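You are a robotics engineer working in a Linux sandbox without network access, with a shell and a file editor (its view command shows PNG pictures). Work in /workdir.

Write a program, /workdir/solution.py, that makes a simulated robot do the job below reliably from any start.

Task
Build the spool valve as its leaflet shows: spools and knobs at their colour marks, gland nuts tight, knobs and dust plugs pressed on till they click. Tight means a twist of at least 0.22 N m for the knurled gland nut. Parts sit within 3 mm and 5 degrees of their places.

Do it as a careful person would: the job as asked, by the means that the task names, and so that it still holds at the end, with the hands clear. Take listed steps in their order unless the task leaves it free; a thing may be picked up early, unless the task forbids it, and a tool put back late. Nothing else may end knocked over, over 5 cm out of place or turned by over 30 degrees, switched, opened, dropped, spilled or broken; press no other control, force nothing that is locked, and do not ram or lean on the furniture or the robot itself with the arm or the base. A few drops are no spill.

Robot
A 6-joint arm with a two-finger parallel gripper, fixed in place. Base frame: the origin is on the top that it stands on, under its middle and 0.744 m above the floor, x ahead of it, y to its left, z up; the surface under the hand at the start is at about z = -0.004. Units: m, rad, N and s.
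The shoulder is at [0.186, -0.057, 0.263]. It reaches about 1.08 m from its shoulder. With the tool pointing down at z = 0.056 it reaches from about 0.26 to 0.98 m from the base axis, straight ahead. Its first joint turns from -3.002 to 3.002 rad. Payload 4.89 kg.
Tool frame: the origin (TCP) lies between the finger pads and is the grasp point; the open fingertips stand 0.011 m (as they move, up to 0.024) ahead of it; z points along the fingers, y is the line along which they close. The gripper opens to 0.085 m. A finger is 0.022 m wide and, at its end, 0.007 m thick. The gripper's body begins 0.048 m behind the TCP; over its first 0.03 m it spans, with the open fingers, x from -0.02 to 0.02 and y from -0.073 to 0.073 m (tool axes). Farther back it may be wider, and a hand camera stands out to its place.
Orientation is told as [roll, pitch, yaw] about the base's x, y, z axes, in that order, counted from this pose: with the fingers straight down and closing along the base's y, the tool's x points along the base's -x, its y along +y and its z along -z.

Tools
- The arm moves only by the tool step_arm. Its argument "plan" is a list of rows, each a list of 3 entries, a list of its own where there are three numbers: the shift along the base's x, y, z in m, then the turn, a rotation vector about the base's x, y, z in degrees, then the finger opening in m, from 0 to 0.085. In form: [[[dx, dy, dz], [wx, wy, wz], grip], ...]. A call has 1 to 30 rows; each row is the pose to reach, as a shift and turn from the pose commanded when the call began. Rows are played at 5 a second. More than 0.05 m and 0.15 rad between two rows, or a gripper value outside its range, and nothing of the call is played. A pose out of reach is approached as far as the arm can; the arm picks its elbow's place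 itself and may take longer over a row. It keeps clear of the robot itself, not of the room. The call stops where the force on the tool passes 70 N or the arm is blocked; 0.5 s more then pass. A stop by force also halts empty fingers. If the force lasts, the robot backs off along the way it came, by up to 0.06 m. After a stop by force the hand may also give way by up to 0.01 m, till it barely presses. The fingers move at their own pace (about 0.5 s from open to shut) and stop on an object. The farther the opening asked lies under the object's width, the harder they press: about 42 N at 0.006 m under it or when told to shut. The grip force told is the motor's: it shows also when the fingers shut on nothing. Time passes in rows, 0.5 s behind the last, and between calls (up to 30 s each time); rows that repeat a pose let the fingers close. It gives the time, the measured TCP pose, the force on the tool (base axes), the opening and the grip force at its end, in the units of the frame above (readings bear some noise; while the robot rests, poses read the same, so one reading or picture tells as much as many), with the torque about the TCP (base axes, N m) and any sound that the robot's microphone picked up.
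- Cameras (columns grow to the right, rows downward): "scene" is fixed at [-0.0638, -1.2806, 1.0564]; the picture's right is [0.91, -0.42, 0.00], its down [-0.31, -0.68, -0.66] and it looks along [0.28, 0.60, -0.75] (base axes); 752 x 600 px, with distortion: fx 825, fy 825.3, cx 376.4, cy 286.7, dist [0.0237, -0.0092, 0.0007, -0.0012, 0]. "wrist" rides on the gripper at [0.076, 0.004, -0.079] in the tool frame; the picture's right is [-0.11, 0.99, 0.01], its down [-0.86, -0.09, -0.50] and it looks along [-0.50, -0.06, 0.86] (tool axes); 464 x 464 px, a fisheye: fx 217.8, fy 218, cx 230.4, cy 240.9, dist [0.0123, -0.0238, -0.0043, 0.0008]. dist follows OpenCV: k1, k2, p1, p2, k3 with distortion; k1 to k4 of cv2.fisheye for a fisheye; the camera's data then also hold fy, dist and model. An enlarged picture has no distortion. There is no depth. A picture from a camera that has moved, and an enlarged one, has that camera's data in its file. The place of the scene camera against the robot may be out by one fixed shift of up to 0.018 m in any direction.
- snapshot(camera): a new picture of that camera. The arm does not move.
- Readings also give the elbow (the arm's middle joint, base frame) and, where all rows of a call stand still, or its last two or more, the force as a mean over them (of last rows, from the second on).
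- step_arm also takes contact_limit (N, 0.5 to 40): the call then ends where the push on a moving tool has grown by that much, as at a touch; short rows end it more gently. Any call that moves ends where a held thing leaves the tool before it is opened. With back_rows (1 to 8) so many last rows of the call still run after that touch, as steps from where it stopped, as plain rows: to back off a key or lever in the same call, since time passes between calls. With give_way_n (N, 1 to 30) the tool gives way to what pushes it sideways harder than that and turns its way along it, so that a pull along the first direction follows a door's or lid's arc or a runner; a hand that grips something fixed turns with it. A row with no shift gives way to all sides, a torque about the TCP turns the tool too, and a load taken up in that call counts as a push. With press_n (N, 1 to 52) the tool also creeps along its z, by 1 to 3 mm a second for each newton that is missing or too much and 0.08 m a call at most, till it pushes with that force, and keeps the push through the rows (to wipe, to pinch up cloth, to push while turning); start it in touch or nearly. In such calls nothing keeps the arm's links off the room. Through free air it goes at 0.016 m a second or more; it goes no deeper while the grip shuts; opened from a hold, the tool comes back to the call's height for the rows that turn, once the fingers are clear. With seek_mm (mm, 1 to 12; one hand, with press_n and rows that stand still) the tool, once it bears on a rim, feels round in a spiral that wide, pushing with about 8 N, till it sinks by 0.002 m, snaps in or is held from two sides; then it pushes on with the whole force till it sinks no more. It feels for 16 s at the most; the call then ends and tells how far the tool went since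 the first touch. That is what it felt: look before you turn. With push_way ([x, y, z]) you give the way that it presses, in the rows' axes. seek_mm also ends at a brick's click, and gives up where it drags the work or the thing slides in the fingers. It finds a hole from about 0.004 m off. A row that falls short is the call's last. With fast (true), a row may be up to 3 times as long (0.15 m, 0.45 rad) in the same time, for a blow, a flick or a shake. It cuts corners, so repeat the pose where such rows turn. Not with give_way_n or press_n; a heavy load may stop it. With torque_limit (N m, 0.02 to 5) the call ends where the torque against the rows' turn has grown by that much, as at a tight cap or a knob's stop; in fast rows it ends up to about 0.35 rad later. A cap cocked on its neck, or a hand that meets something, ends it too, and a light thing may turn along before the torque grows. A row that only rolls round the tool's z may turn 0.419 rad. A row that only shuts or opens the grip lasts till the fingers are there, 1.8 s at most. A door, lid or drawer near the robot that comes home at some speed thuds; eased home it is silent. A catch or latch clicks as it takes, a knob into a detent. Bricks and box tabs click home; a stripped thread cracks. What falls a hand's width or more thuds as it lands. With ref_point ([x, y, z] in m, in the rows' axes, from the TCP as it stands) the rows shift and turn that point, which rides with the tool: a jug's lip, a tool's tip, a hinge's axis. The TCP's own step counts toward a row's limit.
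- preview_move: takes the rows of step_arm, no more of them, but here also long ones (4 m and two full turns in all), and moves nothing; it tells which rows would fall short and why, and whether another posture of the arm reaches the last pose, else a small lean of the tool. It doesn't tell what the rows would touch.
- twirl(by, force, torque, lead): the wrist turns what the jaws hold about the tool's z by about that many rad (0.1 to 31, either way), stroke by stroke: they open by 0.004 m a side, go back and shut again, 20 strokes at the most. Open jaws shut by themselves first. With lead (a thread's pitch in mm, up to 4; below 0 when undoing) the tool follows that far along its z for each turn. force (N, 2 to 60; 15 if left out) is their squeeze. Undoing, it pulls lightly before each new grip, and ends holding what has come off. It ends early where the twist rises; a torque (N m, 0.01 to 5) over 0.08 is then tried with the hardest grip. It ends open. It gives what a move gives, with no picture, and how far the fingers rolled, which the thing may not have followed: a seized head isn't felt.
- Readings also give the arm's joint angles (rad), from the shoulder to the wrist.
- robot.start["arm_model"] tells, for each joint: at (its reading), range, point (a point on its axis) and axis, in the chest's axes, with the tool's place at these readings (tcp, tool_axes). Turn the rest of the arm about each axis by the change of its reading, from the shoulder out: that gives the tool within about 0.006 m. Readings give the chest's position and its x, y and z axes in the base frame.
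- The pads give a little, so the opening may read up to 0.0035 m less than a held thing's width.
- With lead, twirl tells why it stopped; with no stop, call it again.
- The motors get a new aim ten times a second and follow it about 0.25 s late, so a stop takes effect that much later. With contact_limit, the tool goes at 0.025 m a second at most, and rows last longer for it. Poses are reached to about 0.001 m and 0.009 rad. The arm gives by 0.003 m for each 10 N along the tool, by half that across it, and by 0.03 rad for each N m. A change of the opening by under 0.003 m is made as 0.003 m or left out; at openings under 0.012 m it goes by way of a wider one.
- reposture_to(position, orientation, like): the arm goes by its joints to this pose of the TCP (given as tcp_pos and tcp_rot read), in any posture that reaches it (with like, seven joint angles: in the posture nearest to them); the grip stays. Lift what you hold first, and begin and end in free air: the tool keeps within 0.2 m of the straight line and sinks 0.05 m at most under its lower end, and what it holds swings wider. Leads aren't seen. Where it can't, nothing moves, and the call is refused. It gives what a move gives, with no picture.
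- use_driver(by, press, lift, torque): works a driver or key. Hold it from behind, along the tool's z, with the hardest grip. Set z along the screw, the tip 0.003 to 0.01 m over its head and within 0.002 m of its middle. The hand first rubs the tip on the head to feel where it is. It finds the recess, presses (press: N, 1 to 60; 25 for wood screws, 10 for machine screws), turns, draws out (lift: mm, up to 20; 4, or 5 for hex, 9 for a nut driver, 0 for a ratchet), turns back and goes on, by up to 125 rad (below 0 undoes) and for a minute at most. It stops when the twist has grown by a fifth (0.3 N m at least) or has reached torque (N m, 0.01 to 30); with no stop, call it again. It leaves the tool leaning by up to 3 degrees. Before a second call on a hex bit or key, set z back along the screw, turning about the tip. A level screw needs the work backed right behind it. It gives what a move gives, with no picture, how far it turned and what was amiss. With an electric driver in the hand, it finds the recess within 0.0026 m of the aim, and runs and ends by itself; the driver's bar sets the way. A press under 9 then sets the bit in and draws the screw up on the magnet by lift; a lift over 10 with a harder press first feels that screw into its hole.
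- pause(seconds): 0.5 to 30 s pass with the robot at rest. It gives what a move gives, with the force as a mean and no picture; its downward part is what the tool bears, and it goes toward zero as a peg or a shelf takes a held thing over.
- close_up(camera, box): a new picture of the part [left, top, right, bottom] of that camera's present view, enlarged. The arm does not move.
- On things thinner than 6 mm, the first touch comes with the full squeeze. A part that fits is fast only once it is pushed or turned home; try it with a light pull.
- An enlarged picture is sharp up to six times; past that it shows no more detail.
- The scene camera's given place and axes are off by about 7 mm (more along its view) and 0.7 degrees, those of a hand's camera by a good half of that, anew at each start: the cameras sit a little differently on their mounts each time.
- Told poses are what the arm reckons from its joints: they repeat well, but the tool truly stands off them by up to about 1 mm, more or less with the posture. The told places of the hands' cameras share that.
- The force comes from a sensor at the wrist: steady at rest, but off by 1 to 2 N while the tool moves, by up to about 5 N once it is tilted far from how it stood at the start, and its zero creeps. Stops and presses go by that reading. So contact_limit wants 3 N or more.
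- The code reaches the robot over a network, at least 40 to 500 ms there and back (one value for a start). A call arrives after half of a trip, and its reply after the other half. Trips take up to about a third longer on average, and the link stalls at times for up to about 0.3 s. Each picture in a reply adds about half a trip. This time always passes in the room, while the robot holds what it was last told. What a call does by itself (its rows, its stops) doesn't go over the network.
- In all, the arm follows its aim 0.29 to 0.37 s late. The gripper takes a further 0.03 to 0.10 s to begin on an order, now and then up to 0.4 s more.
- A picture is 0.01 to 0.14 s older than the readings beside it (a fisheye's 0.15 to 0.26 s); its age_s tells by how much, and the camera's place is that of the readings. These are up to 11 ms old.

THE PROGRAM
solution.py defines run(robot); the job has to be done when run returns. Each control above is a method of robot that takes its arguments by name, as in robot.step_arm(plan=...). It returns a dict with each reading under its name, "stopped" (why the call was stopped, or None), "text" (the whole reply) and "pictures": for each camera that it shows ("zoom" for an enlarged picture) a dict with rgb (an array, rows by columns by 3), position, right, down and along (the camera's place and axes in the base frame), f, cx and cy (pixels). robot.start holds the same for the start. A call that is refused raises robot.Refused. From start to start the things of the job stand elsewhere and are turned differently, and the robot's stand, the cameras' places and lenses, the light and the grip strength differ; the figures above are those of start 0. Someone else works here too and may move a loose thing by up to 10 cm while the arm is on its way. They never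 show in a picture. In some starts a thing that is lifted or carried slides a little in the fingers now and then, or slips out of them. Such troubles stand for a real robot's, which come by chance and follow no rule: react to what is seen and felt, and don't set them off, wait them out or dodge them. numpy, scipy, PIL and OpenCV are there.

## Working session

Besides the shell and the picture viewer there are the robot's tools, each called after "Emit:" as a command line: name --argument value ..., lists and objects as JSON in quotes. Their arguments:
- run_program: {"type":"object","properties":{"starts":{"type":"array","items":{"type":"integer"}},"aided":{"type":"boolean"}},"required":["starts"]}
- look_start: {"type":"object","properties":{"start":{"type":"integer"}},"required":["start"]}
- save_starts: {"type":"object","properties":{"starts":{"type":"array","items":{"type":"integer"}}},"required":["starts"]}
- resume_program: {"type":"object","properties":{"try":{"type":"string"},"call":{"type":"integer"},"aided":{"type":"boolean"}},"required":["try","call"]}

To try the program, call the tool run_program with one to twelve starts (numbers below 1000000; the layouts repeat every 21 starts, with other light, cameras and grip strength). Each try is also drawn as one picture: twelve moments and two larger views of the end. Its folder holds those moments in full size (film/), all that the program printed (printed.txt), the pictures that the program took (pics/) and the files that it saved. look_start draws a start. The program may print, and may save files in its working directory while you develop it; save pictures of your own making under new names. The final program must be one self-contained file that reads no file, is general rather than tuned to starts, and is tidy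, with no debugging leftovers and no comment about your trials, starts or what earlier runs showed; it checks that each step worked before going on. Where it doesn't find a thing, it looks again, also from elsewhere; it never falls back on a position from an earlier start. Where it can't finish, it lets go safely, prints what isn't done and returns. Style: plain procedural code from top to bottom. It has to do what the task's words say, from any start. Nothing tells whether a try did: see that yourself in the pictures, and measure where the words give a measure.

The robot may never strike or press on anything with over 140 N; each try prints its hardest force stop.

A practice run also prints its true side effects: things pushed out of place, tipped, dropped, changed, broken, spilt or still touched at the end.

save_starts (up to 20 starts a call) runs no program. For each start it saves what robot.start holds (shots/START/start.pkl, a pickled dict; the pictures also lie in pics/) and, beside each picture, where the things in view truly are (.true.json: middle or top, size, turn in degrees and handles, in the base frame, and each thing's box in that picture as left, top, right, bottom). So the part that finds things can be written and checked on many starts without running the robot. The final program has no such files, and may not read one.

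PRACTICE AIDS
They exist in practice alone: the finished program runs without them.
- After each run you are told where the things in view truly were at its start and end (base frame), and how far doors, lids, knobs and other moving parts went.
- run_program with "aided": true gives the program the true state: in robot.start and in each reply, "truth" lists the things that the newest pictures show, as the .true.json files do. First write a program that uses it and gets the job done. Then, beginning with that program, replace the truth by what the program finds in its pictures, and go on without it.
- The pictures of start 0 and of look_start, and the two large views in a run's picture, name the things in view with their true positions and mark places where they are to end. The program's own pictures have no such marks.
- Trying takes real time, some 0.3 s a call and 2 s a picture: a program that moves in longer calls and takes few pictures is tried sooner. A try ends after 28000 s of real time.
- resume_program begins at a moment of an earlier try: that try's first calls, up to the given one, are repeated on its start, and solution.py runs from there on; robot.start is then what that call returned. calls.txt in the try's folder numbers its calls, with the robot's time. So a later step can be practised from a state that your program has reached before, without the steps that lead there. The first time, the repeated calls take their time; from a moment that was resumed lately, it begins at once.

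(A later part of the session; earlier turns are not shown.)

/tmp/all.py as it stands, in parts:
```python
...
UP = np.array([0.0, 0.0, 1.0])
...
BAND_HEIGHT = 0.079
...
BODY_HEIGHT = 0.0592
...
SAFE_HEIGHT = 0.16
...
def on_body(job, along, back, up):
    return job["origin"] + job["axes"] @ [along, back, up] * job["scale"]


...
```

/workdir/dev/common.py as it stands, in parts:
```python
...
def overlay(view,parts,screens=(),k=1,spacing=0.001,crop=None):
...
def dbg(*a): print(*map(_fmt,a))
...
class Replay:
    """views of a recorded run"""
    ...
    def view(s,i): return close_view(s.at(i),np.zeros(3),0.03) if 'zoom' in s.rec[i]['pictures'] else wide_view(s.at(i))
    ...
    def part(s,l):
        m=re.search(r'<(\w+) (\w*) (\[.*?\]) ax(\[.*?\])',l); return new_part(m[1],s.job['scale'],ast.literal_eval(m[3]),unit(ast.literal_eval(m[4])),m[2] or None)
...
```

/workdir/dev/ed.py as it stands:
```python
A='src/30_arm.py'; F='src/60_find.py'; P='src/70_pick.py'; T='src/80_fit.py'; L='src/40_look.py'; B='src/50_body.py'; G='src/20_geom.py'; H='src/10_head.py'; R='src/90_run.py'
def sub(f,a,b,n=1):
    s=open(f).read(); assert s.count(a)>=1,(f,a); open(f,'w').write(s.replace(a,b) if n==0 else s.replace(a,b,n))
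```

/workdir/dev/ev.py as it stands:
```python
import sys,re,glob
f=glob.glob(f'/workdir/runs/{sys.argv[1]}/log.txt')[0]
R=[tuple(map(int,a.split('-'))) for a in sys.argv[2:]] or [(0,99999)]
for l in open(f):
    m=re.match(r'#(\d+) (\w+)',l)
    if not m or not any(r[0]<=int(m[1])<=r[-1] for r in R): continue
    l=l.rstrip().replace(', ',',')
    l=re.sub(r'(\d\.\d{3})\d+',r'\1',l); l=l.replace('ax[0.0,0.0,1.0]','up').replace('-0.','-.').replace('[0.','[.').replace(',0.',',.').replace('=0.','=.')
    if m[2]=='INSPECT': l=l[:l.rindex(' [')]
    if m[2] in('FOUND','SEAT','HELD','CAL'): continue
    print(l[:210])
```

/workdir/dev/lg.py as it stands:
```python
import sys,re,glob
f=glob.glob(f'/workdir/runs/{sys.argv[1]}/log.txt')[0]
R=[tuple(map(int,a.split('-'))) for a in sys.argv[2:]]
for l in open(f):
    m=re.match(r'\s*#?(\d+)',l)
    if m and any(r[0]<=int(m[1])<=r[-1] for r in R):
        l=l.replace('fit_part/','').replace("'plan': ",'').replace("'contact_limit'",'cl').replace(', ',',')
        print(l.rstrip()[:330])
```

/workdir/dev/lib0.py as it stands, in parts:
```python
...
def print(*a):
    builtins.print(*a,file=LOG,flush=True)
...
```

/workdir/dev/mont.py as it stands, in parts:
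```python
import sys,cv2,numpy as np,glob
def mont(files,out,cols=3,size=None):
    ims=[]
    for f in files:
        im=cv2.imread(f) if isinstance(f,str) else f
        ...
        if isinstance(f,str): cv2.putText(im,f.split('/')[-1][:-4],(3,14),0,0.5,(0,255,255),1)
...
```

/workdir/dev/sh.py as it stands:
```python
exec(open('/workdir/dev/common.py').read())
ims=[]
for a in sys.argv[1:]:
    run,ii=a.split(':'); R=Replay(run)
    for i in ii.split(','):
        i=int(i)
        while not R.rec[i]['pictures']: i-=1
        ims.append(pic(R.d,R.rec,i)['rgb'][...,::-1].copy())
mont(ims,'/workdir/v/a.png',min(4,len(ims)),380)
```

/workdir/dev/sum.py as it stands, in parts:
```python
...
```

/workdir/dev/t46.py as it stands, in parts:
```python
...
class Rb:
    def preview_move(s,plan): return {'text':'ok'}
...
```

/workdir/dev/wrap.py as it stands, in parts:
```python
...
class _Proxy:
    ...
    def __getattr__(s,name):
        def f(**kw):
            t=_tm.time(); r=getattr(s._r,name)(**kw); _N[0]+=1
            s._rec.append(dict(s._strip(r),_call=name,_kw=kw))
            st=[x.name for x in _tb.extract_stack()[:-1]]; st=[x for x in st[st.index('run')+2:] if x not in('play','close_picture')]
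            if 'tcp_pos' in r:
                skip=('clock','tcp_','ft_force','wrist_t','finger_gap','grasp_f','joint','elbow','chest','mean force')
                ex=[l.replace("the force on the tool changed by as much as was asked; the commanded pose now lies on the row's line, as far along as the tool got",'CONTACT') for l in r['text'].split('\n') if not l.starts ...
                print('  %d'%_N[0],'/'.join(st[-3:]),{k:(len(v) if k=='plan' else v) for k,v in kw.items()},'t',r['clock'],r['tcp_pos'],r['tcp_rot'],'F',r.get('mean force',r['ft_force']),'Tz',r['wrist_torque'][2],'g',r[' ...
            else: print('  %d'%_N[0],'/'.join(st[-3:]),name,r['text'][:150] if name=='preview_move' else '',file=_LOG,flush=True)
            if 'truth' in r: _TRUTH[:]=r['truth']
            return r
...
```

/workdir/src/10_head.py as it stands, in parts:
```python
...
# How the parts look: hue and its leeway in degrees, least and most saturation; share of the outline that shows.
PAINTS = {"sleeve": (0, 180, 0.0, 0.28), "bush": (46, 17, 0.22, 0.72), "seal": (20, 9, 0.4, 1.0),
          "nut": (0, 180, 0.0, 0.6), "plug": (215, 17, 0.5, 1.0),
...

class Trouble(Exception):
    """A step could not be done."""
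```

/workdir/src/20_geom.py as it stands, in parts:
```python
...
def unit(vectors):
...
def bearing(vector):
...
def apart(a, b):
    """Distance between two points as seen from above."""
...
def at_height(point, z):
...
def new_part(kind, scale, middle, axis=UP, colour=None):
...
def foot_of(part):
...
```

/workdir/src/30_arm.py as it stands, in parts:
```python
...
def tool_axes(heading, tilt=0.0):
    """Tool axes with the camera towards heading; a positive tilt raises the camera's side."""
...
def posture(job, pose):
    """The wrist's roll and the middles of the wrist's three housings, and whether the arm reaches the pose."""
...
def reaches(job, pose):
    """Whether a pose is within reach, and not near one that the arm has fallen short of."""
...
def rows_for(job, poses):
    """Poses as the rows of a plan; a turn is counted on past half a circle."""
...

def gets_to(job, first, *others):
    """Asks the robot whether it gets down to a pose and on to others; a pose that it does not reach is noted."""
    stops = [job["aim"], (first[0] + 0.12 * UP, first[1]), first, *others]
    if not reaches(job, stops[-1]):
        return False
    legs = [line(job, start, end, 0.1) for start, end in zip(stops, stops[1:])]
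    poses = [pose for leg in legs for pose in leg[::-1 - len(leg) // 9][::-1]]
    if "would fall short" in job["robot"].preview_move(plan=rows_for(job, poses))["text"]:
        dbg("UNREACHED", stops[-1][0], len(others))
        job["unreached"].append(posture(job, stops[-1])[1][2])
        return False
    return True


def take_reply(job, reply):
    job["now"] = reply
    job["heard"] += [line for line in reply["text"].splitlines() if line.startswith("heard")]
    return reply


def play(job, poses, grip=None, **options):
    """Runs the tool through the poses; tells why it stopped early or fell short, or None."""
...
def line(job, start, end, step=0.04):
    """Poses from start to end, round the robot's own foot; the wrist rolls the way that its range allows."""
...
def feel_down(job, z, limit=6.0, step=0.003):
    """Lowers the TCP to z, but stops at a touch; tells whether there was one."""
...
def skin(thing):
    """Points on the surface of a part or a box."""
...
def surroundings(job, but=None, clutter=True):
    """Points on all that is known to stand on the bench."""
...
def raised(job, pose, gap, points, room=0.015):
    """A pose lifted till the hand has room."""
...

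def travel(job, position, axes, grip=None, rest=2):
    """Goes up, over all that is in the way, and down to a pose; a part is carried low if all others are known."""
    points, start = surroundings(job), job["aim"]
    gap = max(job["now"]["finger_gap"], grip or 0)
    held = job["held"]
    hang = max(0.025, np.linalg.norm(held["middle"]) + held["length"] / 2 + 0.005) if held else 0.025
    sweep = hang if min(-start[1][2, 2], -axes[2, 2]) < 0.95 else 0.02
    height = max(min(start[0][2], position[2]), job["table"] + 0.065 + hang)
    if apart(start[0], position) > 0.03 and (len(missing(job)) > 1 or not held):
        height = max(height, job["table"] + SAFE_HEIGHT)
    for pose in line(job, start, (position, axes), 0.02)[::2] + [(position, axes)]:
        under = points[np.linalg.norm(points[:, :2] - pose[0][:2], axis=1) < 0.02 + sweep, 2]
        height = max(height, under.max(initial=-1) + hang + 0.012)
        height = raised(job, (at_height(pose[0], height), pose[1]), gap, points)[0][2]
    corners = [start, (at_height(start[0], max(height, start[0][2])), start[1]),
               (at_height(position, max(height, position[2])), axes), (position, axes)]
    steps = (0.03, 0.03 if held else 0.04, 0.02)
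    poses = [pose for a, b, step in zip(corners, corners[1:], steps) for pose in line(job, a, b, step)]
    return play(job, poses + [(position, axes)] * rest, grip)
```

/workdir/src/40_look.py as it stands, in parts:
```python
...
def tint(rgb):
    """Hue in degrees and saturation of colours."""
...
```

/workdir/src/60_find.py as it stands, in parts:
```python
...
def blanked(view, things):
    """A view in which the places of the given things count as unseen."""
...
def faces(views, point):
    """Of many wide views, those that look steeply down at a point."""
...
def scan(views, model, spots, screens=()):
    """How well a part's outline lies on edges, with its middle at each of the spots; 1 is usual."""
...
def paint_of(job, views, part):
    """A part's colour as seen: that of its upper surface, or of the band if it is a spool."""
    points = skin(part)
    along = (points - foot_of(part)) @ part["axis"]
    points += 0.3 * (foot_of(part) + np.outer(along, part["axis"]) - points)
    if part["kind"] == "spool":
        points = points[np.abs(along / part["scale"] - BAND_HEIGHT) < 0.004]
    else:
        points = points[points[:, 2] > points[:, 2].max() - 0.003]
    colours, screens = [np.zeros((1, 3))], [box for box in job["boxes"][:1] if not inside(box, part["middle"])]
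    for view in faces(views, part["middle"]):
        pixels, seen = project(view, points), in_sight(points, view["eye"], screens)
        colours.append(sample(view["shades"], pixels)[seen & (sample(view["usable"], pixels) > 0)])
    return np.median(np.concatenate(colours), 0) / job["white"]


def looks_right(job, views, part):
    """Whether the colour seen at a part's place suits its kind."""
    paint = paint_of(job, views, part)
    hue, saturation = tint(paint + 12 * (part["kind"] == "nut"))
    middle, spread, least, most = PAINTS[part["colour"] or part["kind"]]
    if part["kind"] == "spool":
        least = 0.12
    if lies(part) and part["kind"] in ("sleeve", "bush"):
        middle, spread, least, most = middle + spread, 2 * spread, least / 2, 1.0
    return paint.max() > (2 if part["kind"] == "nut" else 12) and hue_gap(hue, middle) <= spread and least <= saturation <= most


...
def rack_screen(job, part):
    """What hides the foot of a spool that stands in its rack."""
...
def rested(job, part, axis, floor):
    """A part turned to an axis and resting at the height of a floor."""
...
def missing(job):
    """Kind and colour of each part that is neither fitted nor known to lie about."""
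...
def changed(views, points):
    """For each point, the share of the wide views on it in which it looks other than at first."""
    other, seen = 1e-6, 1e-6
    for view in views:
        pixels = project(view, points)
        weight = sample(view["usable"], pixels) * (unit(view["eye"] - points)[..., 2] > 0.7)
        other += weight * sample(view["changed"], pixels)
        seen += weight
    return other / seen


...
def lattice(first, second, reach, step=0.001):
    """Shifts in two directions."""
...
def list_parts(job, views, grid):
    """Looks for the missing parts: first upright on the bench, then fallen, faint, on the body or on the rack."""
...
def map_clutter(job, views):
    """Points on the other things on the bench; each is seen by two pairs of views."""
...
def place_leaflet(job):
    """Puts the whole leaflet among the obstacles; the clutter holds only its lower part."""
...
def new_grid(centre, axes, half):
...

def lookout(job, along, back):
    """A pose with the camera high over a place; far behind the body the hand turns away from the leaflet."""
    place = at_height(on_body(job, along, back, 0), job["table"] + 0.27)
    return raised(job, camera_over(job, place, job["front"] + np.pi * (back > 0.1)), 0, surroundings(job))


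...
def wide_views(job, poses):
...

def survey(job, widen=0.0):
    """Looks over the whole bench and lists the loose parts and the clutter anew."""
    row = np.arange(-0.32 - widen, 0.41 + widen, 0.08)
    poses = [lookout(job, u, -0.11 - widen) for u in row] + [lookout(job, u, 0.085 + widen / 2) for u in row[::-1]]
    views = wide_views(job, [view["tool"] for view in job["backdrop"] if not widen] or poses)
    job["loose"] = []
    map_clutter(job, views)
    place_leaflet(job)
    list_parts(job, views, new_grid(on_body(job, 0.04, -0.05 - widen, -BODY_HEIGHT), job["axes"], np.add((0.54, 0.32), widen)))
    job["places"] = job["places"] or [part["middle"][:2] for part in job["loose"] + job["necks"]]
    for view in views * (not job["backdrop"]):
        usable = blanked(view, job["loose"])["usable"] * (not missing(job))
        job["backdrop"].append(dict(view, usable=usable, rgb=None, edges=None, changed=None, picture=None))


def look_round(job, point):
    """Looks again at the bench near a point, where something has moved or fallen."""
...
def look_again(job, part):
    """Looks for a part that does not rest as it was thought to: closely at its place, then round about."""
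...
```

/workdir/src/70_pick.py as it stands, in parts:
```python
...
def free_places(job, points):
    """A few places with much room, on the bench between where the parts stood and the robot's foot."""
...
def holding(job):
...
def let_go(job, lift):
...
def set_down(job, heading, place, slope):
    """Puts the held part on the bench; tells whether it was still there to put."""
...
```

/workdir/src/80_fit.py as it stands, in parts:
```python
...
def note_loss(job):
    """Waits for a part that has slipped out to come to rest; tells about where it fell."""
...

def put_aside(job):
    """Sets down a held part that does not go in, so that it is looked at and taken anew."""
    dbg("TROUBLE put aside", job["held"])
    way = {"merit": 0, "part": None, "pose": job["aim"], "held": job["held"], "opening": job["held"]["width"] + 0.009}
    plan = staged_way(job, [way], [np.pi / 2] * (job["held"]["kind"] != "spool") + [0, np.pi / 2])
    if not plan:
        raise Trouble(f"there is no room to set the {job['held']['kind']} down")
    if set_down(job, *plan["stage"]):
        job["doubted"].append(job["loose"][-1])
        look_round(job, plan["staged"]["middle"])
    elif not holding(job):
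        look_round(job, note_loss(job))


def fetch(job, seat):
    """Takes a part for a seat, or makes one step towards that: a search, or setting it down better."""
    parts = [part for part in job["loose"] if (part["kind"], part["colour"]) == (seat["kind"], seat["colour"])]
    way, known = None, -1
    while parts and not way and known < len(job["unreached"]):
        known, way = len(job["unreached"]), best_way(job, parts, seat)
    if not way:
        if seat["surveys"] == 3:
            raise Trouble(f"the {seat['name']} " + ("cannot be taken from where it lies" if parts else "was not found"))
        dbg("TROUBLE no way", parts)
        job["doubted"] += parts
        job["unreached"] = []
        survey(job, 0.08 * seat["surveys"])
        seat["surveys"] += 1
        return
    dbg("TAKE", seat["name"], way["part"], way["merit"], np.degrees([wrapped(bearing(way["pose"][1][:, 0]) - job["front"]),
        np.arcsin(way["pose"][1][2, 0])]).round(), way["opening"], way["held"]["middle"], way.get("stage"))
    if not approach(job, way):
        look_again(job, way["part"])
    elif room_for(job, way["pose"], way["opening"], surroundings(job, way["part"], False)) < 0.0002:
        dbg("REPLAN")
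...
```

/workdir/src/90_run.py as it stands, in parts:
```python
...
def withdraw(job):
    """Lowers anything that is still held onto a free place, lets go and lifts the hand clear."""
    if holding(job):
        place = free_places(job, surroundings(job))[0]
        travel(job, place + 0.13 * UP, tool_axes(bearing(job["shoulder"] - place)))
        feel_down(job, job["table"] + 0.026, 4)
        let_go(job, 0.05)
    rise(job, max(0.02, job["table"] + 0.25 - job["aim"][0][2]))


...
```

```bash
cd /workdir; cp -r src /tmp/src_018; timeout 60 python dev/sum.py 018 | sed -E 's/ [a-z]+\/.@[0-9]+:t[Dd]u*i?Ltn( |$)/ + /g; s/ [a-z]+\/.@[0-9]+:t[Dd]u*i?Ltn( |$)/ + /g' | cut -c1-700;  cat runs/018*/log.txt | grep preview_move | sed -E 's/.*preview_move //; s/[-0-9.]+/N/g; s/(N, )+N/N/g' | cut -c1-70| sort | uniq -c | sort -rn | head; grep -n "70 N\|force on the tool pass" runs/018_start30/log.txt | cut -c1-400
```

```text
018_start23 + sleeve/g@152:TDiLTSTStn + spool/y@276:tDLWWiW!! + bush/y@523: bush/g@523:tdLtnu seal/y@582: + nut/y@646: nut/g@646:tRtn knob/r@672:tDLtnH knob/y@721: knob/g@721:tnH + plug/T@797:xTSTStn
018_start24 + sleeve/g@136:tDiLTAx!! spool/r@187:tDuuiLTSxxTStkiLtn spool/y@312:tDiiiiiLWiiiiiiWiiiiiiWiiiii!! spool/g@696: bush/y@713: bush/g@713: seal/r@713:tdiiiiiLtn seal/y@802: seal/g@802: nut/r@802:tDiiiiLtn nut/y@890: nut/g@890: knob/r@890:tDiiLtixxxTSTStn knob/y@1010: knob/g@1010: plug/P@1010:tDiLtitn plug/T@1074:xxTDiiiiiLtitnH
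018_start25 pre:iiiiiii sleeve/r@142:tDuuiiiiiLtn sleeve/y@240:tDuuiiiiiLtn sleeve/g@334:TDiLxxxTSxtn + spool/y@446:tDiLxTStn spool/g@516:tDiiiiiLWiiTStn + + + + knob/r@954:tiLtnH knob/y@1006:tDLtnH knob/g@1055:tDiLTSTStnH + plug/T@1191:tixxTDLtiTSTStn
018_start27 sleeve/r@79:tDuiiiiLtn sleeve/y@163:tDiiiiiiLxxTStn sleeve/g@283:TAxxSiiiiiLtn spool/y@397:WitDiLtn bush/y@526:tDLtdLtn + + nut/g@755:tDLtixxxxxxTSTStn knob/r@884:tnH knob/y@907:tDLtixTStnH knob/g@984:tDuuiLtnH + plug/T@1089:tiTDLtnuiLtnH
018_start30 sleeve/r@78:tnn sleeve/g@113:tDiLTSxxxxxTStn spool/r@204:WWitDLtn + + bush/g@458:tnu + + + + knob/g@727:tDuuiLtnH + plug/T@838:tDuuiLTkiLxxxxTSxTStn
018_start49 + sleeve/y@138:tnn sleeve/g@156:TSTStn spool/g@230:WtDLtn bush/r@310:tkLtn + + + + + + nut/g@682:tDLtiTSTStn + knob/g@826:tDLtnH plug/T@892:tDLtiTSTStn
018_start50 pre:i + sleeve/y@142:tDuuiiLxTSTdiiLTStiiiiiiLTdiiLxTStn sleeve/g@441:TDiiLTStn + + bush/y@630:tDLtdLtn bush/g@700:tnu + + + nut/g@910:TDLtiTSTStn knob/r@1009:tnH + plug/P@1088:titDiLTSTStn plug/T@1203:TDLtiTSTdiLTdLtiTSTStn
    603 every row is in reach
     39 would fall short: row N (row N: the arm would meet the robot's body; s
1215:  888 fetch/take/set_grip {'plan': 3} t 1999.8 [0.3641, -0.4975, 0.029] [-0.005, 0.525, 0.086] F [3.5, 1.88, 10.07] Tz -0.04 g 0.012 33.2 ['stops so far: 1, the hardest at 70 N', 'stopped in row 1: the force on the tool passed its limit at 70 N (the readings are from after the stop); the commanded pose is now the measured one']
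1216:  889 take/let_go/set_grip {'plan': 3} t 2001.4 [0.3638, -0.4972, 0.0298] [-0.005, 0.525, 0.086] F [0.89, -1.2, 1.11] Tz -0.07 g 0.0281 0.0 ['stops so far: 1, the hardest at 70 N']
1217:  890 let_go/rise/move {'plan': 4} t 2003.1 [0.3637, -0.4971, 0.0837] [-0.005, 0.525, 0.086] F [0.7, -0.9, 0.4] Tz -0.04 g 0.0281 0.1 ['stops so far: 1, the hardest at 70 N']
1219:  891 look_round/wide_views/travel {'plan': 14} t 2006.7 [0.2561, -0.3592, 0.185] [0.002, 0.005, -0.07] F [-0.22, -0.15, -0.16] Tz -0.02 g 0.0 26.4 ['stops so far: 1, the hardest at 70 N']
1221:  893 look_round/wide_views/travel {'plan': 8} t 2009.5 [0.2503, -0.437, 0.1856] [0.0, 0.0, -0.07] F [-0.03, -0.09, -0.14] Tz -0.01 g 0.0 26.4 ['stops so far: 1, the hardest at 70 N']
1223:  895 look_round/wide_views/travel {'plan': 8} t 2012.3 [0.2458, -0.5143, 0.1857] [0.0, 0.0, -0.07] F [-0.08, 0.02, -0.28] Tz -0.01 g 0.0 26.1 ['stops so far: 1, the hardest at 70 N']
1225:  897 look_round/wide_views/travel {'plan': 8} t 2015.0 [0.2395, -0.5933, 0.1856] [0.0, 0.0, -0.07] F [0.06, 0.13, -0.13] Tz 0.0 g 0.0 26.3 ['stops so far: 1, the hardest at 70 N']
1227:  899 look_round/wide_views/travel {'plan': 11} t 2018.5 [0.4302, -0.6058, 0.1852] [0.0, 0.0, -0.061] F [-0.21, 0.03, -0.06] Tz -0.01 g 0.0 26.0 ['stops so far: 1, the hardest at 70 N']
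1229:  901 look_round/wide_views/travel {'plan': 8} t 2021.3 [0.435, -0.5287, 0.1854] [0.0, 0.002, -0.059] F [-0.26, -0.06, 0.0] Tz -0.01 g 0.0 26.0 ['stops so far: 1, the hardest at 70 N']
1231:  903 look_round/wide_views/travel {'plan': 8} t 2024.1 [0.4403, -0.4497, 0.1851] [0.0, 0.002, -0.068] F [-0.18, 0.15, -0.14] Tz -0.02 g 0.0 26.5 ['stops so far: 1, the hardest at 70 N']
1233:  905 look_round/wide_views/travel {'plan': 8} t 2026.9 [0.4454, -0.3719, 0.1852] [0.0, 0.0, -0.068] F [-0.26, 0.11, -0.2] Tz -0.01 g 0.0 26.8 ['stops so far: 1, the hardest at 70 N']
1235:  907 try_leads/inspect/travel {'plan': 18} t 2042.4 [0.3457, -0.4963, 0.1183] [0.004, -0.003, 1.333] F [-0.14, -0.07, 0.33] Tz 0.0 g 0.0 26.6 ['stops so far: 1, the hardest at 70 N']
1237:  909 try_leads/inspect/travel {'plan': 20} t 2047.4 [0.3452, -0.4962, 0.1494] [-0.003, -0.002, -0.96] F [0.2, 0.2, -0.5] Tz 0.0 g 0.0 26.2 ['stops so far: 1, the hardest at 70 N']
1238:  910 try_leads/inspect/travel {'plan': 10} t 2050.3 [0.3456, -0.4963, 0.1179] [0.003, 0.002, -1.466] F [-0.08, -0.17, 0.33] Tz 0.01 g 0.0 26.9 ['stops so far: 1, the hardest at 70 N']
1240:  912 try_leads/inspect/travel {'plan': 14} t 2054.1 [0.3456, -0.4962, 0.1123] [0.002, 0.0, -2.166] F [0.0, -0.04, 0.2] Tz -0.01 g 0.0 26.6 ['stops so far: 1, the hardest at 70 N']
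1242:  914 try_leads/inspect/travel {'plan': 14} t 2057.9 [0.3455, -0.4966, 0.1126] [0.002, -0.002, -2.866] F [-0.1, -0.11, 0.29] Tz 0.0 g 0.0 26.7 ['stops so far: 1, the hardest at 70 N']
1244:  916 try_leads/inspect/travel {'plan': 14} t 2061.8 [0.3457, -0.4968, 0.113] [0.0, 0.002, 2.735] F [-0.01, 0.1, 0.05] Tz 0.01 g 0.0 26.2 ['stops so far: 1, the hardest at 70 N']
1273:  937 fetch/approach/travel {'plan': 10} t 2082.6 [0.296, -0.4933, 0.151] [-0.003, -0.001, 3.069] F [-0.04, 0.06, 0.33] Tz 0.0 g 0.0348 0.1 ['stops so far: 1, the hardest at 70 N']
1276:  939 fetch/take/travel {'plan': 12} t 2086.3 [0.3566, -0.4974, 0.0833] [-0.002, -0.346, 3.065] F [0.56, -0.78, 0.65] Tz 0.01 g 0.0348 0.0 ['stops so far: 1, the hardest at 70 N']
1277:  940 fetch/take/feel_down {'plan': 12, 'contact_limit': 5} t 2089.5 [0.3563, -0.4976, 0.0264] [-0.002, -0.346, 3.067] F [0.7, -1.0, 0.8] Tz -0.01 g 0.0348 0.1 ['stops so far: 1, the hardest at 70 N']
1278:  941 fetch/take/set_grip {'plan': 3} t 2091.3 [0.3563, -0.4977, 0.0264] [-0.002, -0.346, 3.067] F [0.76, -0.94, 0.98] Tz -0.01 g 0.0188 33.2 ['stops so far: 1, the hardest at 70 N']
1280:  942 fetch/set_down/travel {'plan': 20} t 2096.2 [0.2145, -0.492, 0.1664] [-0.161, 0.022, -1.499] F [0.7, -0.6, 0.3] Tz -0.01 g 0.0188 32.5 ['stops so far: 1, the hardest at 70 N']
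1281:  943 fetch/set_down/travel {'plan': 20} t 2101.0 [0.0911, -0.4878, 0.0485] [0.0, 0.003, -0.007] F [-0.2, 0.2, 0.7] Tz -0.01 g 0.0188 33.0 ['stops so far: 1, the hardest at 70 N']
1282:  944 fetch/set_down/travel {'plan': 3} t 2102.4 [0.0912, -0.4877, 0.0485] [0.002, 0.003, 0.002] F [-0.44, 0.18, 0.54] Tz -0.01 g 0.0188 32.9 ['stops so far: 1, the hardest at 70 N']
1285:  946 fetch/set_down/move {'plan': 1} t 2103.9 [0.0913, -0.4875, 0.0402] [0.002, 0.003, 0.002] F [0.0, 0.2, 0.5] Tz 0.0 g 0.0188 32.6 ['stops so far: 1, the hardest at 70 N']
1286:  947 fetch/set_down/feel_down {'plan': 7, 'contact_limit': 4} t 2106.1 [0.0911, -0.4877, 0.0288] [0.0, 0.003, 0.002] F [0.3, 0.6, 2.8] Tz 0.0 g 0.0188 32.7 ['stops so far: 1, the hardest at 70 N']
1288:  948 set_down/let_go/set_grip {'plan': 3} t 2107.7 [0.0912, -0.488, 0.028] [0.0, 0.003, 0.002] F [0.16, 0.2, 0.65] Tz -0.01 g 0.0276 0.1 ['stops so far: 1, the hardest at 70 N']
1289:  949 let_go/rise/move {'plan': 4} t 2109.3 [0.091, -0.4874, 0.0779] [0.0, 0.003, 0.002] F [0.0, 0.2, -0.4] Tz -0.03 g 0.0276 0.1 ['stops so far: 1, the hardest at 70 N']
1296:  954 fetch/approach/travel {'plan': 20} t 2115.6 [0.0942, -0.5373, 0.0806] [0.002, 0.0, -1.569] F [0.0, 0.0, 0.5] Tz -0.02 g 0.0344 0.1 ['stops so far: 1, the hardest at 70 N']
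1297:  955 fetch/approach/travel {'plan': 4} t 2117.2 [0.0942, -0.5372, 0.0806] [0.002, 0.0, -1.569] F [-0.08, -0.15, 0.36] Tz -0.02 g 0.0344 0.1 ['stops so far: 1, the hardest at 70 N']
1300:  957 fetch/take/travel {'plan': 18} t 2122.2 [0.0942, -0.5073, 0.081] [-0.002, 0.869, -1.569] F [2.83, 0.64, -2.21] Tz 0.16 g 0.0344 0.1 ['stops so far: 1, the hardest at 70 N']
1301:  958 fetch/take/feel_down {'plan': 12, 'contact_limit': 5} t 2125.5 [0.0942, -0.5073, 0.0237] [-0.002, 0.869, -1.569] F [2.9, 0.8, -1.7] Tz 0.18 g 0.0344 0.1 ['stops so far: 1, the hardest at 70 N']
1302:  959 fetch/take/set_grip {'plan': 3} t 2127.1 [0.0942, -0.5073, 0.0236] [-0.002, 0.869, -1.569] F [2.97, 0.82, -1.76] Tz 0.18 g 0.0184 32.7 ['stops so far: 1, the hardest at 70 N']
1304:  960 fetch/set_down/travel {'plan': 20} t 2131.9 [0.106, -0.4786, 0.1026] [-0.075, -0.632, -2.374] F [-0.1, -1.6, 2.9] Tz -0.04 g 0.0184 32.8 ['stops so far: 1, the hardest at 70 N']
1305:  961 fetch/set_down/travel {'plan': 8} t 2134.4 [0.1066, -0.4763, 0.0464] [-0.002, -0.699, -2.447] F [-0.3, -1.75, 3.44] Tz 0.01 g 0.0184 32.9 ['stops so far: 1, the hardest at 70 N']
1308:  963 fetch/set_down/move {'plan': 1} t 2135.9 [0.1061, -0.477, 0.0384] [-0.002, -0.699, -2.447] F [-0.3, -1.6, 3.5] Tz 0.01 g 0.0184 32.8 ['stops so far: 1, the hardest at 70 N']
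1309:  964 fetch/set_down/feel_down {'plan': 7, 'contact_limit': 4} t 2138.1 [0.1062, -0.4772, 0.0268] [0.0, -0.702, -2.447] F [-0.5, -1.6, 5.4] Tz -0.01 g 0.0184 33.1 ['stops so far: 1, the hardest at 70 N']
1311:  965 set_down/let_go/set_grip {'plan': 3} t 2139.7 [0.1062, -0.4771, 0.0259] [0.0, -0.703, -2.447] F [-0.22, -1.56, 3.63] Tz -0.02 g 0.0272 0.0 ['stops so far: 1, the hardest at 70 N']
1312:  966 let_go/rise/move {'plan': 4} t 2141.3 [0.1064, -0.4771, 0.0765] [-0.002, -0.702, -2.447] F [-0.4, -1.7, 2.5] Tz -0.04 g 0.0272 0.1 ['stops so far: 1, the hardest at 70 N']
1315:  968 fetch/approach/travel {'plan': 20} t 2146.6 [0.097, -0.4854, 0.0871] [-0.132, 0.045, -0.566] F [0.4, -0.2, 0.6] Tz 0.01 g 0.0344 0.1 ['stops so far: 1, the hardest at 70 N']
1316:  969 fetch/approach/travel {'plan': 10} t 2149.4 [0.0939, -0.4873, 0.0808] [0.004, 0.0, -0.066] F [-0.19, -0.08, 0.31] Tz -0.03 g 0.0344 0.1 ['stops so far: 1, the hardest at 70 N']
1319:  971 fetch/take/move {'plan': 2} t 2150.8 [0.093, -0.4881, 0.0769] [0.003, 0.0, -0.068] F [-0.3, 0.0, 0.2] Tz -0.01 g 0.0344 0.0 ['stops so far: 1, the hardest at 70 N']
1320:  972 fetch/take/feel_down {'plan': 10, 'contact_limit': 5} t 2153.7 [0.0932, -0.488, 0.0306] [0.003, 0.0, -0.066] F [-0.1, 0.0, 0.3] Tz 0.01 g 0.0344 0.1 ['stops so far: 1, the hardest at 70 N']
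1321:  973 fetch/take/set_grip {'plan': 3} t 2155.3 [0.0932, -0.488, 0.0306] [0.003, 0.0, -0.066] F [-0.15, -0.11, 0.46] Tz -0.01 g 0.0184 32.4 ['stops so far: 1, the hardest at 70 N']
1323:  974 deliver/insert/travel {'plan': 16} t 2159.4 [0.2549, -0.5506, 0.1008] [0.0, -0.002, -0.068] F [-0.07, -0.24, 0.25] Tz 0.01 g 0.0184 33.2 ['stops so far: 1, the hardest at 70 N']
1326:  976 deliver/insert/move {'plan': 2} t 2161.1 [0.2548, -0.5506, 0.0922] [-0.002, -0.002, -0.068] F [-0.1, 0.0, 0.0] Tz -0.01 g 0.0184 32.7 ['stops so far: 1, the hardest at 70 N']
1327:  977 deliver/insert/feel_down {'plan': 6, 'contact_limit': 9} t 2163.1 [0.2549, -0.5509, 0.0825] [-0.002, -0.002, -0.068] F [0.0, 0.4, 4.2] Tz -0.01 g 0.0184 32.9 ['stops so far: 1, the hardest at 70 N']
1329:  978 fit_part/deliver/feel_down {'plan': 13, 'contact_limit': 26} t 2166.6 [0.2547, -0.5512, 0.0799] [0.0, -0.002, -0.068] F [-1.7, 8.4, 28.1] Tz -0.07 g 0.0184 32.9 ['heard: snap', 'stops so far: 1, the hardest at 70 N']
1330:  979 deliver/let_go/set_grip {'plan': 3} t 2169.0 [0.2547, -0.5511, 0.0799] [0.0, -0.002, -0.068] F [-0.36, 0.21, 0.53] Tz -0.02 g 0.0272 0.0 ['stops so far: 1, the hardest at 70 N']
1331:  980 let_go/rise/move {'plan': 3} t 2170.4 [0.2547, -0.5509, 0.1088] [-0.002, -0.002, -0.068] F [-0.1, -0.1, -0.6] Tz -0.01 g 0.0272 0.0 ['stops so far: 1, the hardest at 70 N']
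1332:  981 bring_home/height_over_home/travel {'plan': 7} t 2172.7 [0.2557, -0.5518, 0.1203] [0.0, -0.002, -0.068] F [-0.13, -0.02, -0.56] Tz -0.02 g 0.0504 0.0 ['stops so far: 1, the hardest at 70 N']
1335:  983 withdraw/rise/move {'plan': 9} t 2175.6 [0.2554, -0.5512, 0.2477] [-0.002, -0.002, -0.068] F [0.1, -0.1, -0.1] Tz -0.01 g 0.0504 0.1 ['stops so far: 1, the hardest at 70 N']
```

```bash
cd /workdir && sed -i "s/skip=('clock',/skip=('stops so','clock',/" dev/wrap.py; grep -h "SEATED bush at green" runs/018_start{23,30,50}/log.txt | cut -c1-130; timeout 60 python dev/ev.py 018_start25 0-142 | cut -c1-150 | grep INSP; timeout 60 python dev/ev.py 018_start30 88-97 884-887| cut -c1-170;  timeout 60 python dev/lg.py 018_start24 180-186 | cut -c1-290
```

```text
#564 SEATED bush at green [0.1, 0.0, -0.54] 0.9797 0.6147 [65.1864, 0.3339] False
#566 SEATED bush at green [0.26, -0.0, -0.11] 0.915 0.6554 [51.8699, 0.4237] True
#473 SEATED bush at green [-0.29, -0.0, -0.52] 0.8537 0.6032 [78.2365, 0.4158] False
#475 SEATED bush at green [0.35, -0.0, -0.77] 0.9432 0.6407 [39.0659, 0.5729] True
#715 SEATED bush at green [-0.04, 0.0, -0.91] 0.95 0.6053 [70.2761, 0.415] False
#717 SEATED bush at green [-0.08, -0.0, -1.21] 0.9341 0.6589 [40.0934, 0.5479] True
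#87 INSPECT <sleeve  [.310,-.300,.02] up score=.726> -> <sleeve  [.311,-.298,.020] ax[.0,-.002,1.0] fit=.868 score=.570> True 4
#96 INSPECT <spool green [.106,-.698,.050] up score=.587> -> <spool green [.099,-.679,.014] ax[-.527,.81,-.259] fit=.304 score=.224> False 4
#105 INSPECT <spool green [.107,-.686,.050] up score=.559> -> <spool green [.122,-.671,.010] ax[.014,.954,-.298] fit=.448 score=.385> False 4
#114 INSPECT <spool green [.105,-.712,.050] up score=.554> -> <spool green [.084,-.730,.011] ax[-.845,-.449,-.289] fit=.416 score=.266> False 4
#123 INSPECT <spool green [.108,-.672,.050] up score=.541> -> <spool green [.123,-.670,.010] ax[.033,.953,-.302] fit=.412 score=.359> False 4
#132 INSPECT <spool green [.109,-.650,.050] up score=.516> -> <spool green [.126,-.668,.011] ax[.109,.955,-.274] fit=.429 score=.345> False 4
#142 INSPECT <spool green [.418,-.362,.002] ax[-.0,-1.0,.0] score=.948> -> <spool green [.418,-.380,.002] ax[-.01,-.999,.049] fit=.340 score=.323> Fal
#88 HOLD sleeve [.22,.26,.0] [.23,.26,.01] [.23,.26,.02] lean [.2,.1] fit 0.943 0.942 0.942
#90 INSERT sleeve at red foot over inside/home 5.884 57.14 off [-.32,.03] [.3,.6,-1.8]
#92 HOLD sleeve [-.01,.0,-.0] [.01,-.0,-.0] [.01,-.0,-.0] lean [.1,.1] fit 0.927 0.935 0.935
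#94 INSERT sleeve at red foot over inside/home -23.32 27.94 off [-.43,.05] [2.2,2.4,.5]
#885 LOCATE <plug  [.35,-.498,.006] ax[-.083,.903,.422] fit=.898 score=.531> moved [-.061,-.118,.0] [210.560,.912]
  180 fetch/set_down/travel {20} t 367.5 [0.1725,-0.5506,0.1239] [0.759,0.319,-1.576] F [-1.0,-0.4,-1.1] Tz 0.01 g 0.024 40.5
  181 fetch/set_down/travel {16} t 369.7 [0.1421,-0.5212,0.124] [0.342,0.808,-2.347] F [-1.3,-0.5,-0.9] Tz -0.01 g 0.024 40.4 ["out of reach,approached as far as the arm can: row 7 (row 7: the arm would meet the robot's body; short by 0.003 m and 0.07 rad)"]
#181 TROUBLE put aside <sleeve  [-0.011,-0.0,0.029] ax[0.771,0.0,-0.637] fit=0.749 score=0.6043>
  182 put_aside/staged_way/gets_to preview_move would fall short: row 1,2,3,4 (row 1: the arm would meet the robot's body; short by 0.06 m and 0.0 rad; another posture of the arm reaches the last
#182 UNREACHED [0.1421,-0.5212,0.124] 0
#182 FAILED there is no room to set the sleeve down
  183 withdraw/travel {20} t 375.1 [0.1461,-0.5038,0.1292] [-0.004,-0.002,-1.4] F [0.4,-0.91,-1.11] Tz 0.0 g 0.024 40.7
  184 withdraw/feel_down {30,cl: 4} t 381.4 [0.1461,-0.5039,0.0514] [-0.004,-0.002,-1.4] F [0.3,0.1,0.9] Tz 0.02 g 0.024 40.6 ['stopped in row 28: CONTACT']
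  185 withdraw/let_go/set_grip {3} t 383.0 [0.1461,-0.5039,0.0514] [-0.004,-0.002,-1.4] F [0.26,0.02,0.52] Tz 0.02 g 0.0332 0.1
  186 let_go/rise/move {4} t 384.6 [0.1461,-0.504,0.1016] [-0.004,-0.002,-1.4] F [0.2,-0.6,-1.1] Tz 0.0 g 0.0332 0.1
```

```bash
cd /workdir && cat > dev/t47.py <<'E'
exec(open('/workdir/dev/common.py').read())
ims=[]
for run in sys.argv[1:]:
    R=Replay(run); job=dict(R.job,backdrop=[])
    W=[i for i,r in enumerate(R.rec) if i and 'wrist' in r['pictures']][:20]
    views=[blanked(R.view(i),job['boxes'][:1]) for i in W]; out=[]
    for t in R.rec[0]['truth']:
        if 'spool' in t['name']:
            p=rested(job,new_part('spool',job['scale'],t['centre'],UP,t['name'].split('-')[0]),UP,job['table'])
            sp=p['middle']+lattice(*np.eye(3)[:2],0.003); s=scan(views,p,sp,rack_screen(job,p))
            p['middle']=sp[s.argmax()]
            ok=np.mean([looks_right(job,views,dict(p,middle=p['middle']+d)) for d in lattice(*np.eye(3)[:2],0.001)])
            out.append('%s %.2f %d/%.2f ok%.1f'%(p['colour'][0],s.max(),*tint(paint_of(job,views,p)),ok))
            if ok<0.9 and len(ims)<12: ims+=[overlay(v,[p],k=3,spacing=0.004,crop=240) for v in faces(views,p['middle'])][:12]
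    print(run,*out,sep=' | ')
if ims: mont(ims[:12],'/workdir/v/a.png',6,200)
E
timeout 550 python dev/t47.py 018_start{23,24,25,27,30,49,50} 017_start{26,42,43} 016_start{21,22,28,29} | cut -c1-200
```

```text
018_start23 | r 1.05 358/0.37 ok1.0 | y 0.99 48/0.47 ok1.0 | g 1.02 149/0.38 ok1.0
018_start24 | r 0.97 7/0.45 ok1.0 | y 0.87 43/0.52 ok1.0 | g 0.89 129/0.25 ok1.0
018_start25 | r 0.92 353/0.29 ok1.0 | y 0.90 39/0.44 ok1.0 | g 0.90 132/0.13 ok0.7
018_start27 | r 0.99 16/0.31 ok0.7 | y 0.95 53/0.46 ok1.0 | g 0.92 134/0.33 ok1.0
018_start30 | r 0.94 17/0.39 ok0.9 | y 1.00 63/0.53 ok1.0 | g 0.93 145/0.53 ok1.0
018_start49 | r 0.96 1/0.43 ok1.0 | y 1.04 35/0.55 ok1.0 | g 0.99 155/0.32 ok0.9
018_start50 | r 0.89 353/0.39 ok1.0 | y 0.98 49/0.43 ok1.0 | g 1.03 146/0.36 ok1.0
017_start26 | r 0.98 353/0.51 ok1.0 | y 1.10 39/0.58 ok1.0 | g 0.99 152/0.47 ok1.0
017_start42 | r 1.09 3/0.33 ok1.0 | y 1.05 44/0.44 ok1.0 | g 1.03 142/0.45 ok1.0
017_start43 | r 0.87 2/0.38 ok1.0 | y 0.90 39/0.49 ok1.0 | g 0.96 149/0.45 ok1.0
016_start21 | r 1.00 8/0.33 ok1.0 | y 0.93 57/0.46 ok1.0 | g 0.87 143/0.47 ok1.0
016_start22 | r 0.94 12/0.32 ok0.9 | y 1.04 50/0.34 ok1.0 | g 1.01 145/0.56 ok1.0
016_start28 | r 0.84 1/0.37 ok1.0 | y 0.89 36/0.45 ok1.0 | g 0.87 131/0.28 ok1.0
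016_start29 | r 0.72 7/0.29 ok1.0 | y 0.93 47/0.45 ok1.0 | g 0.78 133/0.19 ok0.7
```

View /workdir/v/a.png

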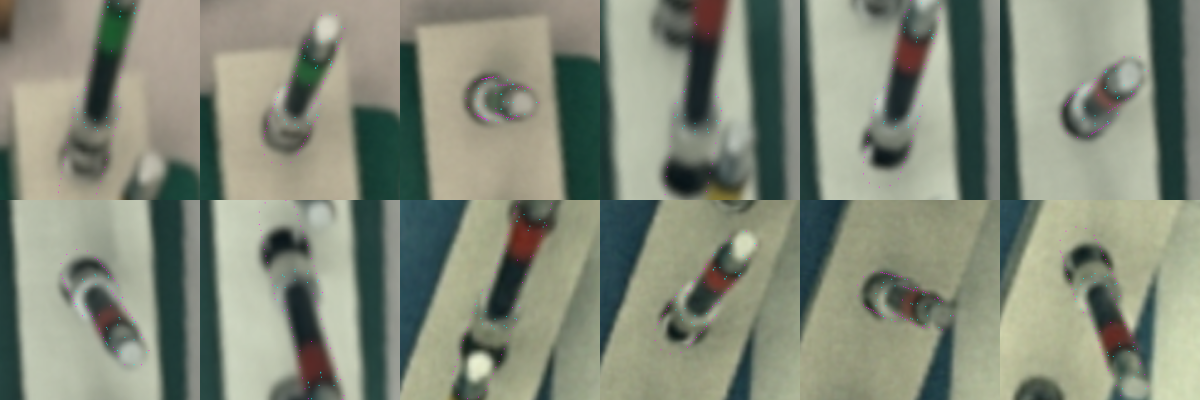

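```bash
cd /workdir && python - <<'E'
exec(open('dev/ed.py').read())
sub(F,'''        points = points[np.abs(along / part["scale"] - BAND_HEIGHT) < 0.004]
''','''        points = points[np.abs(along / part["scale"] - BAND_HEIGHT) < 0.004]
        views = [view for view in views if abs(unit(view["eye"] - points[0]) @ part["axis"]) < 0.94]
''')
sub(F,'''    points = skin(part)
    along = (points - foot_of(part))''','''    views, points = faces(views, part["middle"]), skin(part)
    along = (points - foot_of(part))''')
sub(F,'''    for view in faces(views, part["middle"]):
        pixels, seen''','''    for view in views:
        pixels, seen''')
sub(H,'"bush": (46, 17,','"bush": (56, 27,')
sub(F,'middle + spread, 2 * spread, least / 2, 1.0','middle + 10, spread + 10, least / 2, 1.0')
s=open(A).read(); a=s.index('def gets_to('); b=s.index('def take_reply')
s=s[:a]+s[b:]
a=s.index('def travel(')
s=s[:a]+'''def route(job, start, end, held, gap):
    """Poses up, over all that is in the way, and down; a part is carried low if all others are known."""
    points = surroundings(job)
    hang = max(0.025, np.linalg.norm(held["middle"]) + held["length"] / 2 + 0.005) if held else 0.025
    sweep = hang if min(-start[1][2, 2], -end[1][2, 2]) < 0.95 else 0.02
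    height = max(min(start[0][2], end[0][2]), job["table"] + 0.065 + hang)
    if apart(start[0], end[0]) > 0.03 and (len(missing(job)) > 1 or not held):
        height = max(height, job["table"] + SAFE_HEIGHT)
    for position, axes in line(job, start, end, 0.02)[::2] + [end]:
        under = points[np.linalg.norm(points[:, :2] - position[:2], axis=1) < 0.02 + sweep, 2]
        height = max(height, under.max(initial=-1) + hang + 0.012)
        height = raised(job, (at_height(position, height), axes), gap, points)[0][2]
    corners = [start, *((at_height(position, max(height, position[2])), axes) for position, axes in (start, end)), end]
    steps = (0.03, 0.03 if held else 0.04, 0.02)
    return [pose for a, b, step in zip(corners, corners[1:], steps) for pose in line(job, a, b, step)]


def travel(job, position, axes, grip=None, rest=2):
    """Goes to a pose and rests there for some rows; tells why it did not get there, or None."""
    poses = route(job, job["aim"], (position, axes), job["held"], max(job["now"]["finger_gap"], grip or 0))
    return play(job, poses + [(position, axes)] * rest, grip)


def gets_to(job, way, goal=None):
    """Asks the robot whether it gets to a grasp and, with the part, on to a goal; a miss is noted."""
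    if not reaches(job, goal or way["pose"]):
        return False
    poses = route(job, job["aim"], way["pose"], job["held"], way["opening"])
    if goal:
        poses += route(job, way["pose"], goal, way["held"], way["opening"])
    poses = poses[::-1 - len(poses) // 30][::-1]
    if "would fall short" in job["robot"].preview_move(plan=rows_for(job, poses))["text"]:
        dbg("UNREACHED", poses[-1][0], bool(goal))
        job["unreached"].append(posture(job, poses[-1])[1][2])
        return False
    return True
'''
open(A,'w').write(s)
sub(T,'''    if not plan:
        raise Trouble(f"there is no room to set the {job['held']['kind']} down")
    if set_down(job, *plan["stage"]):
        job["doubted"].append(job["loose"][-1])
        look_round(job, plan["staged"]["middle"])
    elif not holding(job):
        look_round(job, note_loss(job))
''','''    if plan and set_down(job, *plan["stage"]):
        look_again(job, job["loose"][-1])
    else:
        look_round(job, lower_anywhere(job) if holding(job) else note_loss(job))
''')
sub(T,'''def put_aside(job):''','''def lower_anywhere(job):
    """Lowers the held part as it is onto a free place and lets go; tells the place."""
    place = free_places(job, surroundings(job))[0]
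    travel(job, place + 0.13 * UP, tool_axes(bearing(job["shoulder"] - place)))
    feel_down(job, job["table"] + 0.026, 4)
    let_go(job, 0.05)
    return place


def put_aside(job):''')
sub(R,'''        place = free_places(job, surroundings(job))[0]
        travel(job, place + 0.13 * UP, tool_axes(bearing(job["shoulder"] - place)))
        feel_down(job, job["table"] + 0.026, 4)
        let_go(job, 0.05)
''','''        lower_anywhere(job)
''')
sub(R,'Lowers anything that is still held onto a free place, lets go and lifts','Sets down anything that is still held and lifts')
# higher, wider last survey
sub(F,'''def lookout(job, along, back):''','''def lookout(job, along, back, height):''')
sub(F,'job["table"] + 0.27)','job["table"] + height)')
s=open(F).read(); a=s.index('def survey('); b=s.index('    job["places"] = job')
s=s[:a]+'''def survey(job, wider=0.0, higher=0.0):
    """Looks over the whole bench and lists the loose parts and the clutter anew."""
    row = np.arange(-0.32 - wider, 0.41 + wider, 0.08)
    places = [(along, -0.11 - wider) for along in row] + [(along, 0.085 + wider / 2) for along in row[::-1]]
    poses = [view["tool"] for view in job["backdrop"] if not wider]
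    views = wide_views(job, poses or [lookout(job, *place, 0.27 + higher) for place in places])
    job["loose"] = []
    if not higher:
        map_clutter(job, views)
        place_leaflet(job)
    half = np.add((0.54, 0.32), wider + higher)
    list_parts(job, views, new_grid(on_body(job, 0.04, -0.05, -BODY_HEIGHT), job["axes"], half))
'''+s[b:]
open(F,'w').write(s)
sub(T,'survey(job, 0.08 * seat["surveys"])','survey(job, *SURVEYS[seat["surveys"]])')
sub(T,'seat["surveys"] == 3','seat["surveys"] == len(SURVEYS)')
sub(H,'''

class Trouble''','''
# The searches for a lost part, one after the other: how much wider and higher than the first survey.
SURVEYS = [(0, 0), (0.09, 0), (0.14, 0.15)]


class Trouble''')
E
timeout 550 python dev/t47.py 018_start{25,27,30,49} 016_start{22,28,29} | cut -c1-200;  timeout 60 python dev/ev.py 018_start30 880-884| cut -c1-250; timeout 60 python dev/lg.py 018_start30 886-887 | cut -c1-200; timeout 100 python dev/sh.py 018_start30:885,917 018_start49:314,330; timeout 60 python dev/ev.py 018_start49 310-345| cut -c1-170
```

```text
018_start25 | r 0.92 351/0.35 ok1.0 | y 0.90 37/0.57 ok1.0 | g 0.90 141/0.44 ok1.0
018_start27 | r 0.99 7/0.49 ok1.0 | y 0.95 52/0.50 ok1.0 | g 0.92 142/0.47 ok1.0
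018_start30 | r 0.94 14/0.44 ok1.0 | y 1.00 62/0.57 ok1.0 | g 0.93 145/0.53 ok1.0
018_start49 | r 0.96 3/0.61 ok1.0 | y 1.04 36/0.60 ok1.0 | g 0.99 159/0.44 ok1.0
016_start22 | r 0.94 0/0.51 ok1.0 | y 1.04 50/0.54 ok1.0 | g 1.01 148/0.64 ok1.0
016_start28 | r 0.84 0/0.51 ok1.0 | y 0.89 39/0.56 ok1.0 | g 0.87 141/0.31 ok1.0
016_start29 | r 0.72 4/0.47 ok1.0 | y 0.93 47/0.47 ok1.0 | g 0.78 144/0.34 ok1.0
#882 TAKE plug in port T <plug  [.350,-.498,.006] ax[-.076,.903,.422] fit=.896 score=.573> 3.524 [9.0,30.0] 0.039 [.001,-.0,.022] [0,[.093,-.487,-.002],0]
  886 fetch/take/travel {16} t 1995.3 [0.3628,-0.4969,0.0829] [-0.004,0.525,0.086] F [0.96,-1.17,1.17] Tz -0.07 g 0.04 0.0
  887 fetch/take/feel_down {12,cl: 5} t 1998.6 [0.3628,-0.4971,0.0261] [-0.004,0.525,0.086] F [1.2,-0.8,1.2] Tz -0.03 g 0.04 0.0
#310 SEATED spool at green [.16,.0,-.97] 0.989 0.608 [155.436,.650] True
#310 STEP 6 bush at red
#313 TAKE bush at red <bush  [.462,-.141,-.004] up score=1.18> 9.21 [.0,.0] 0.040 [.0,.0,.021] None
#315 LOCATE <bush  [.461,-.140,-.004] up fit=.926 score=.783> moved [-.790,.664,.0] [43.915,.638]
#320 TROUBLE take 0.033
#336 TRUTH [] missing []
#339 TAKE bush at red <bush  [.419,.240,-.004] up score=.992> 9.21 [.0,.0] 0.040 [.0,.0,.021] None
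#341 LOCATE <bush  [.418,.241,-.004] up fit=.977 score=.747> moved [-.790,.874,.0] [42.538,.653]
```

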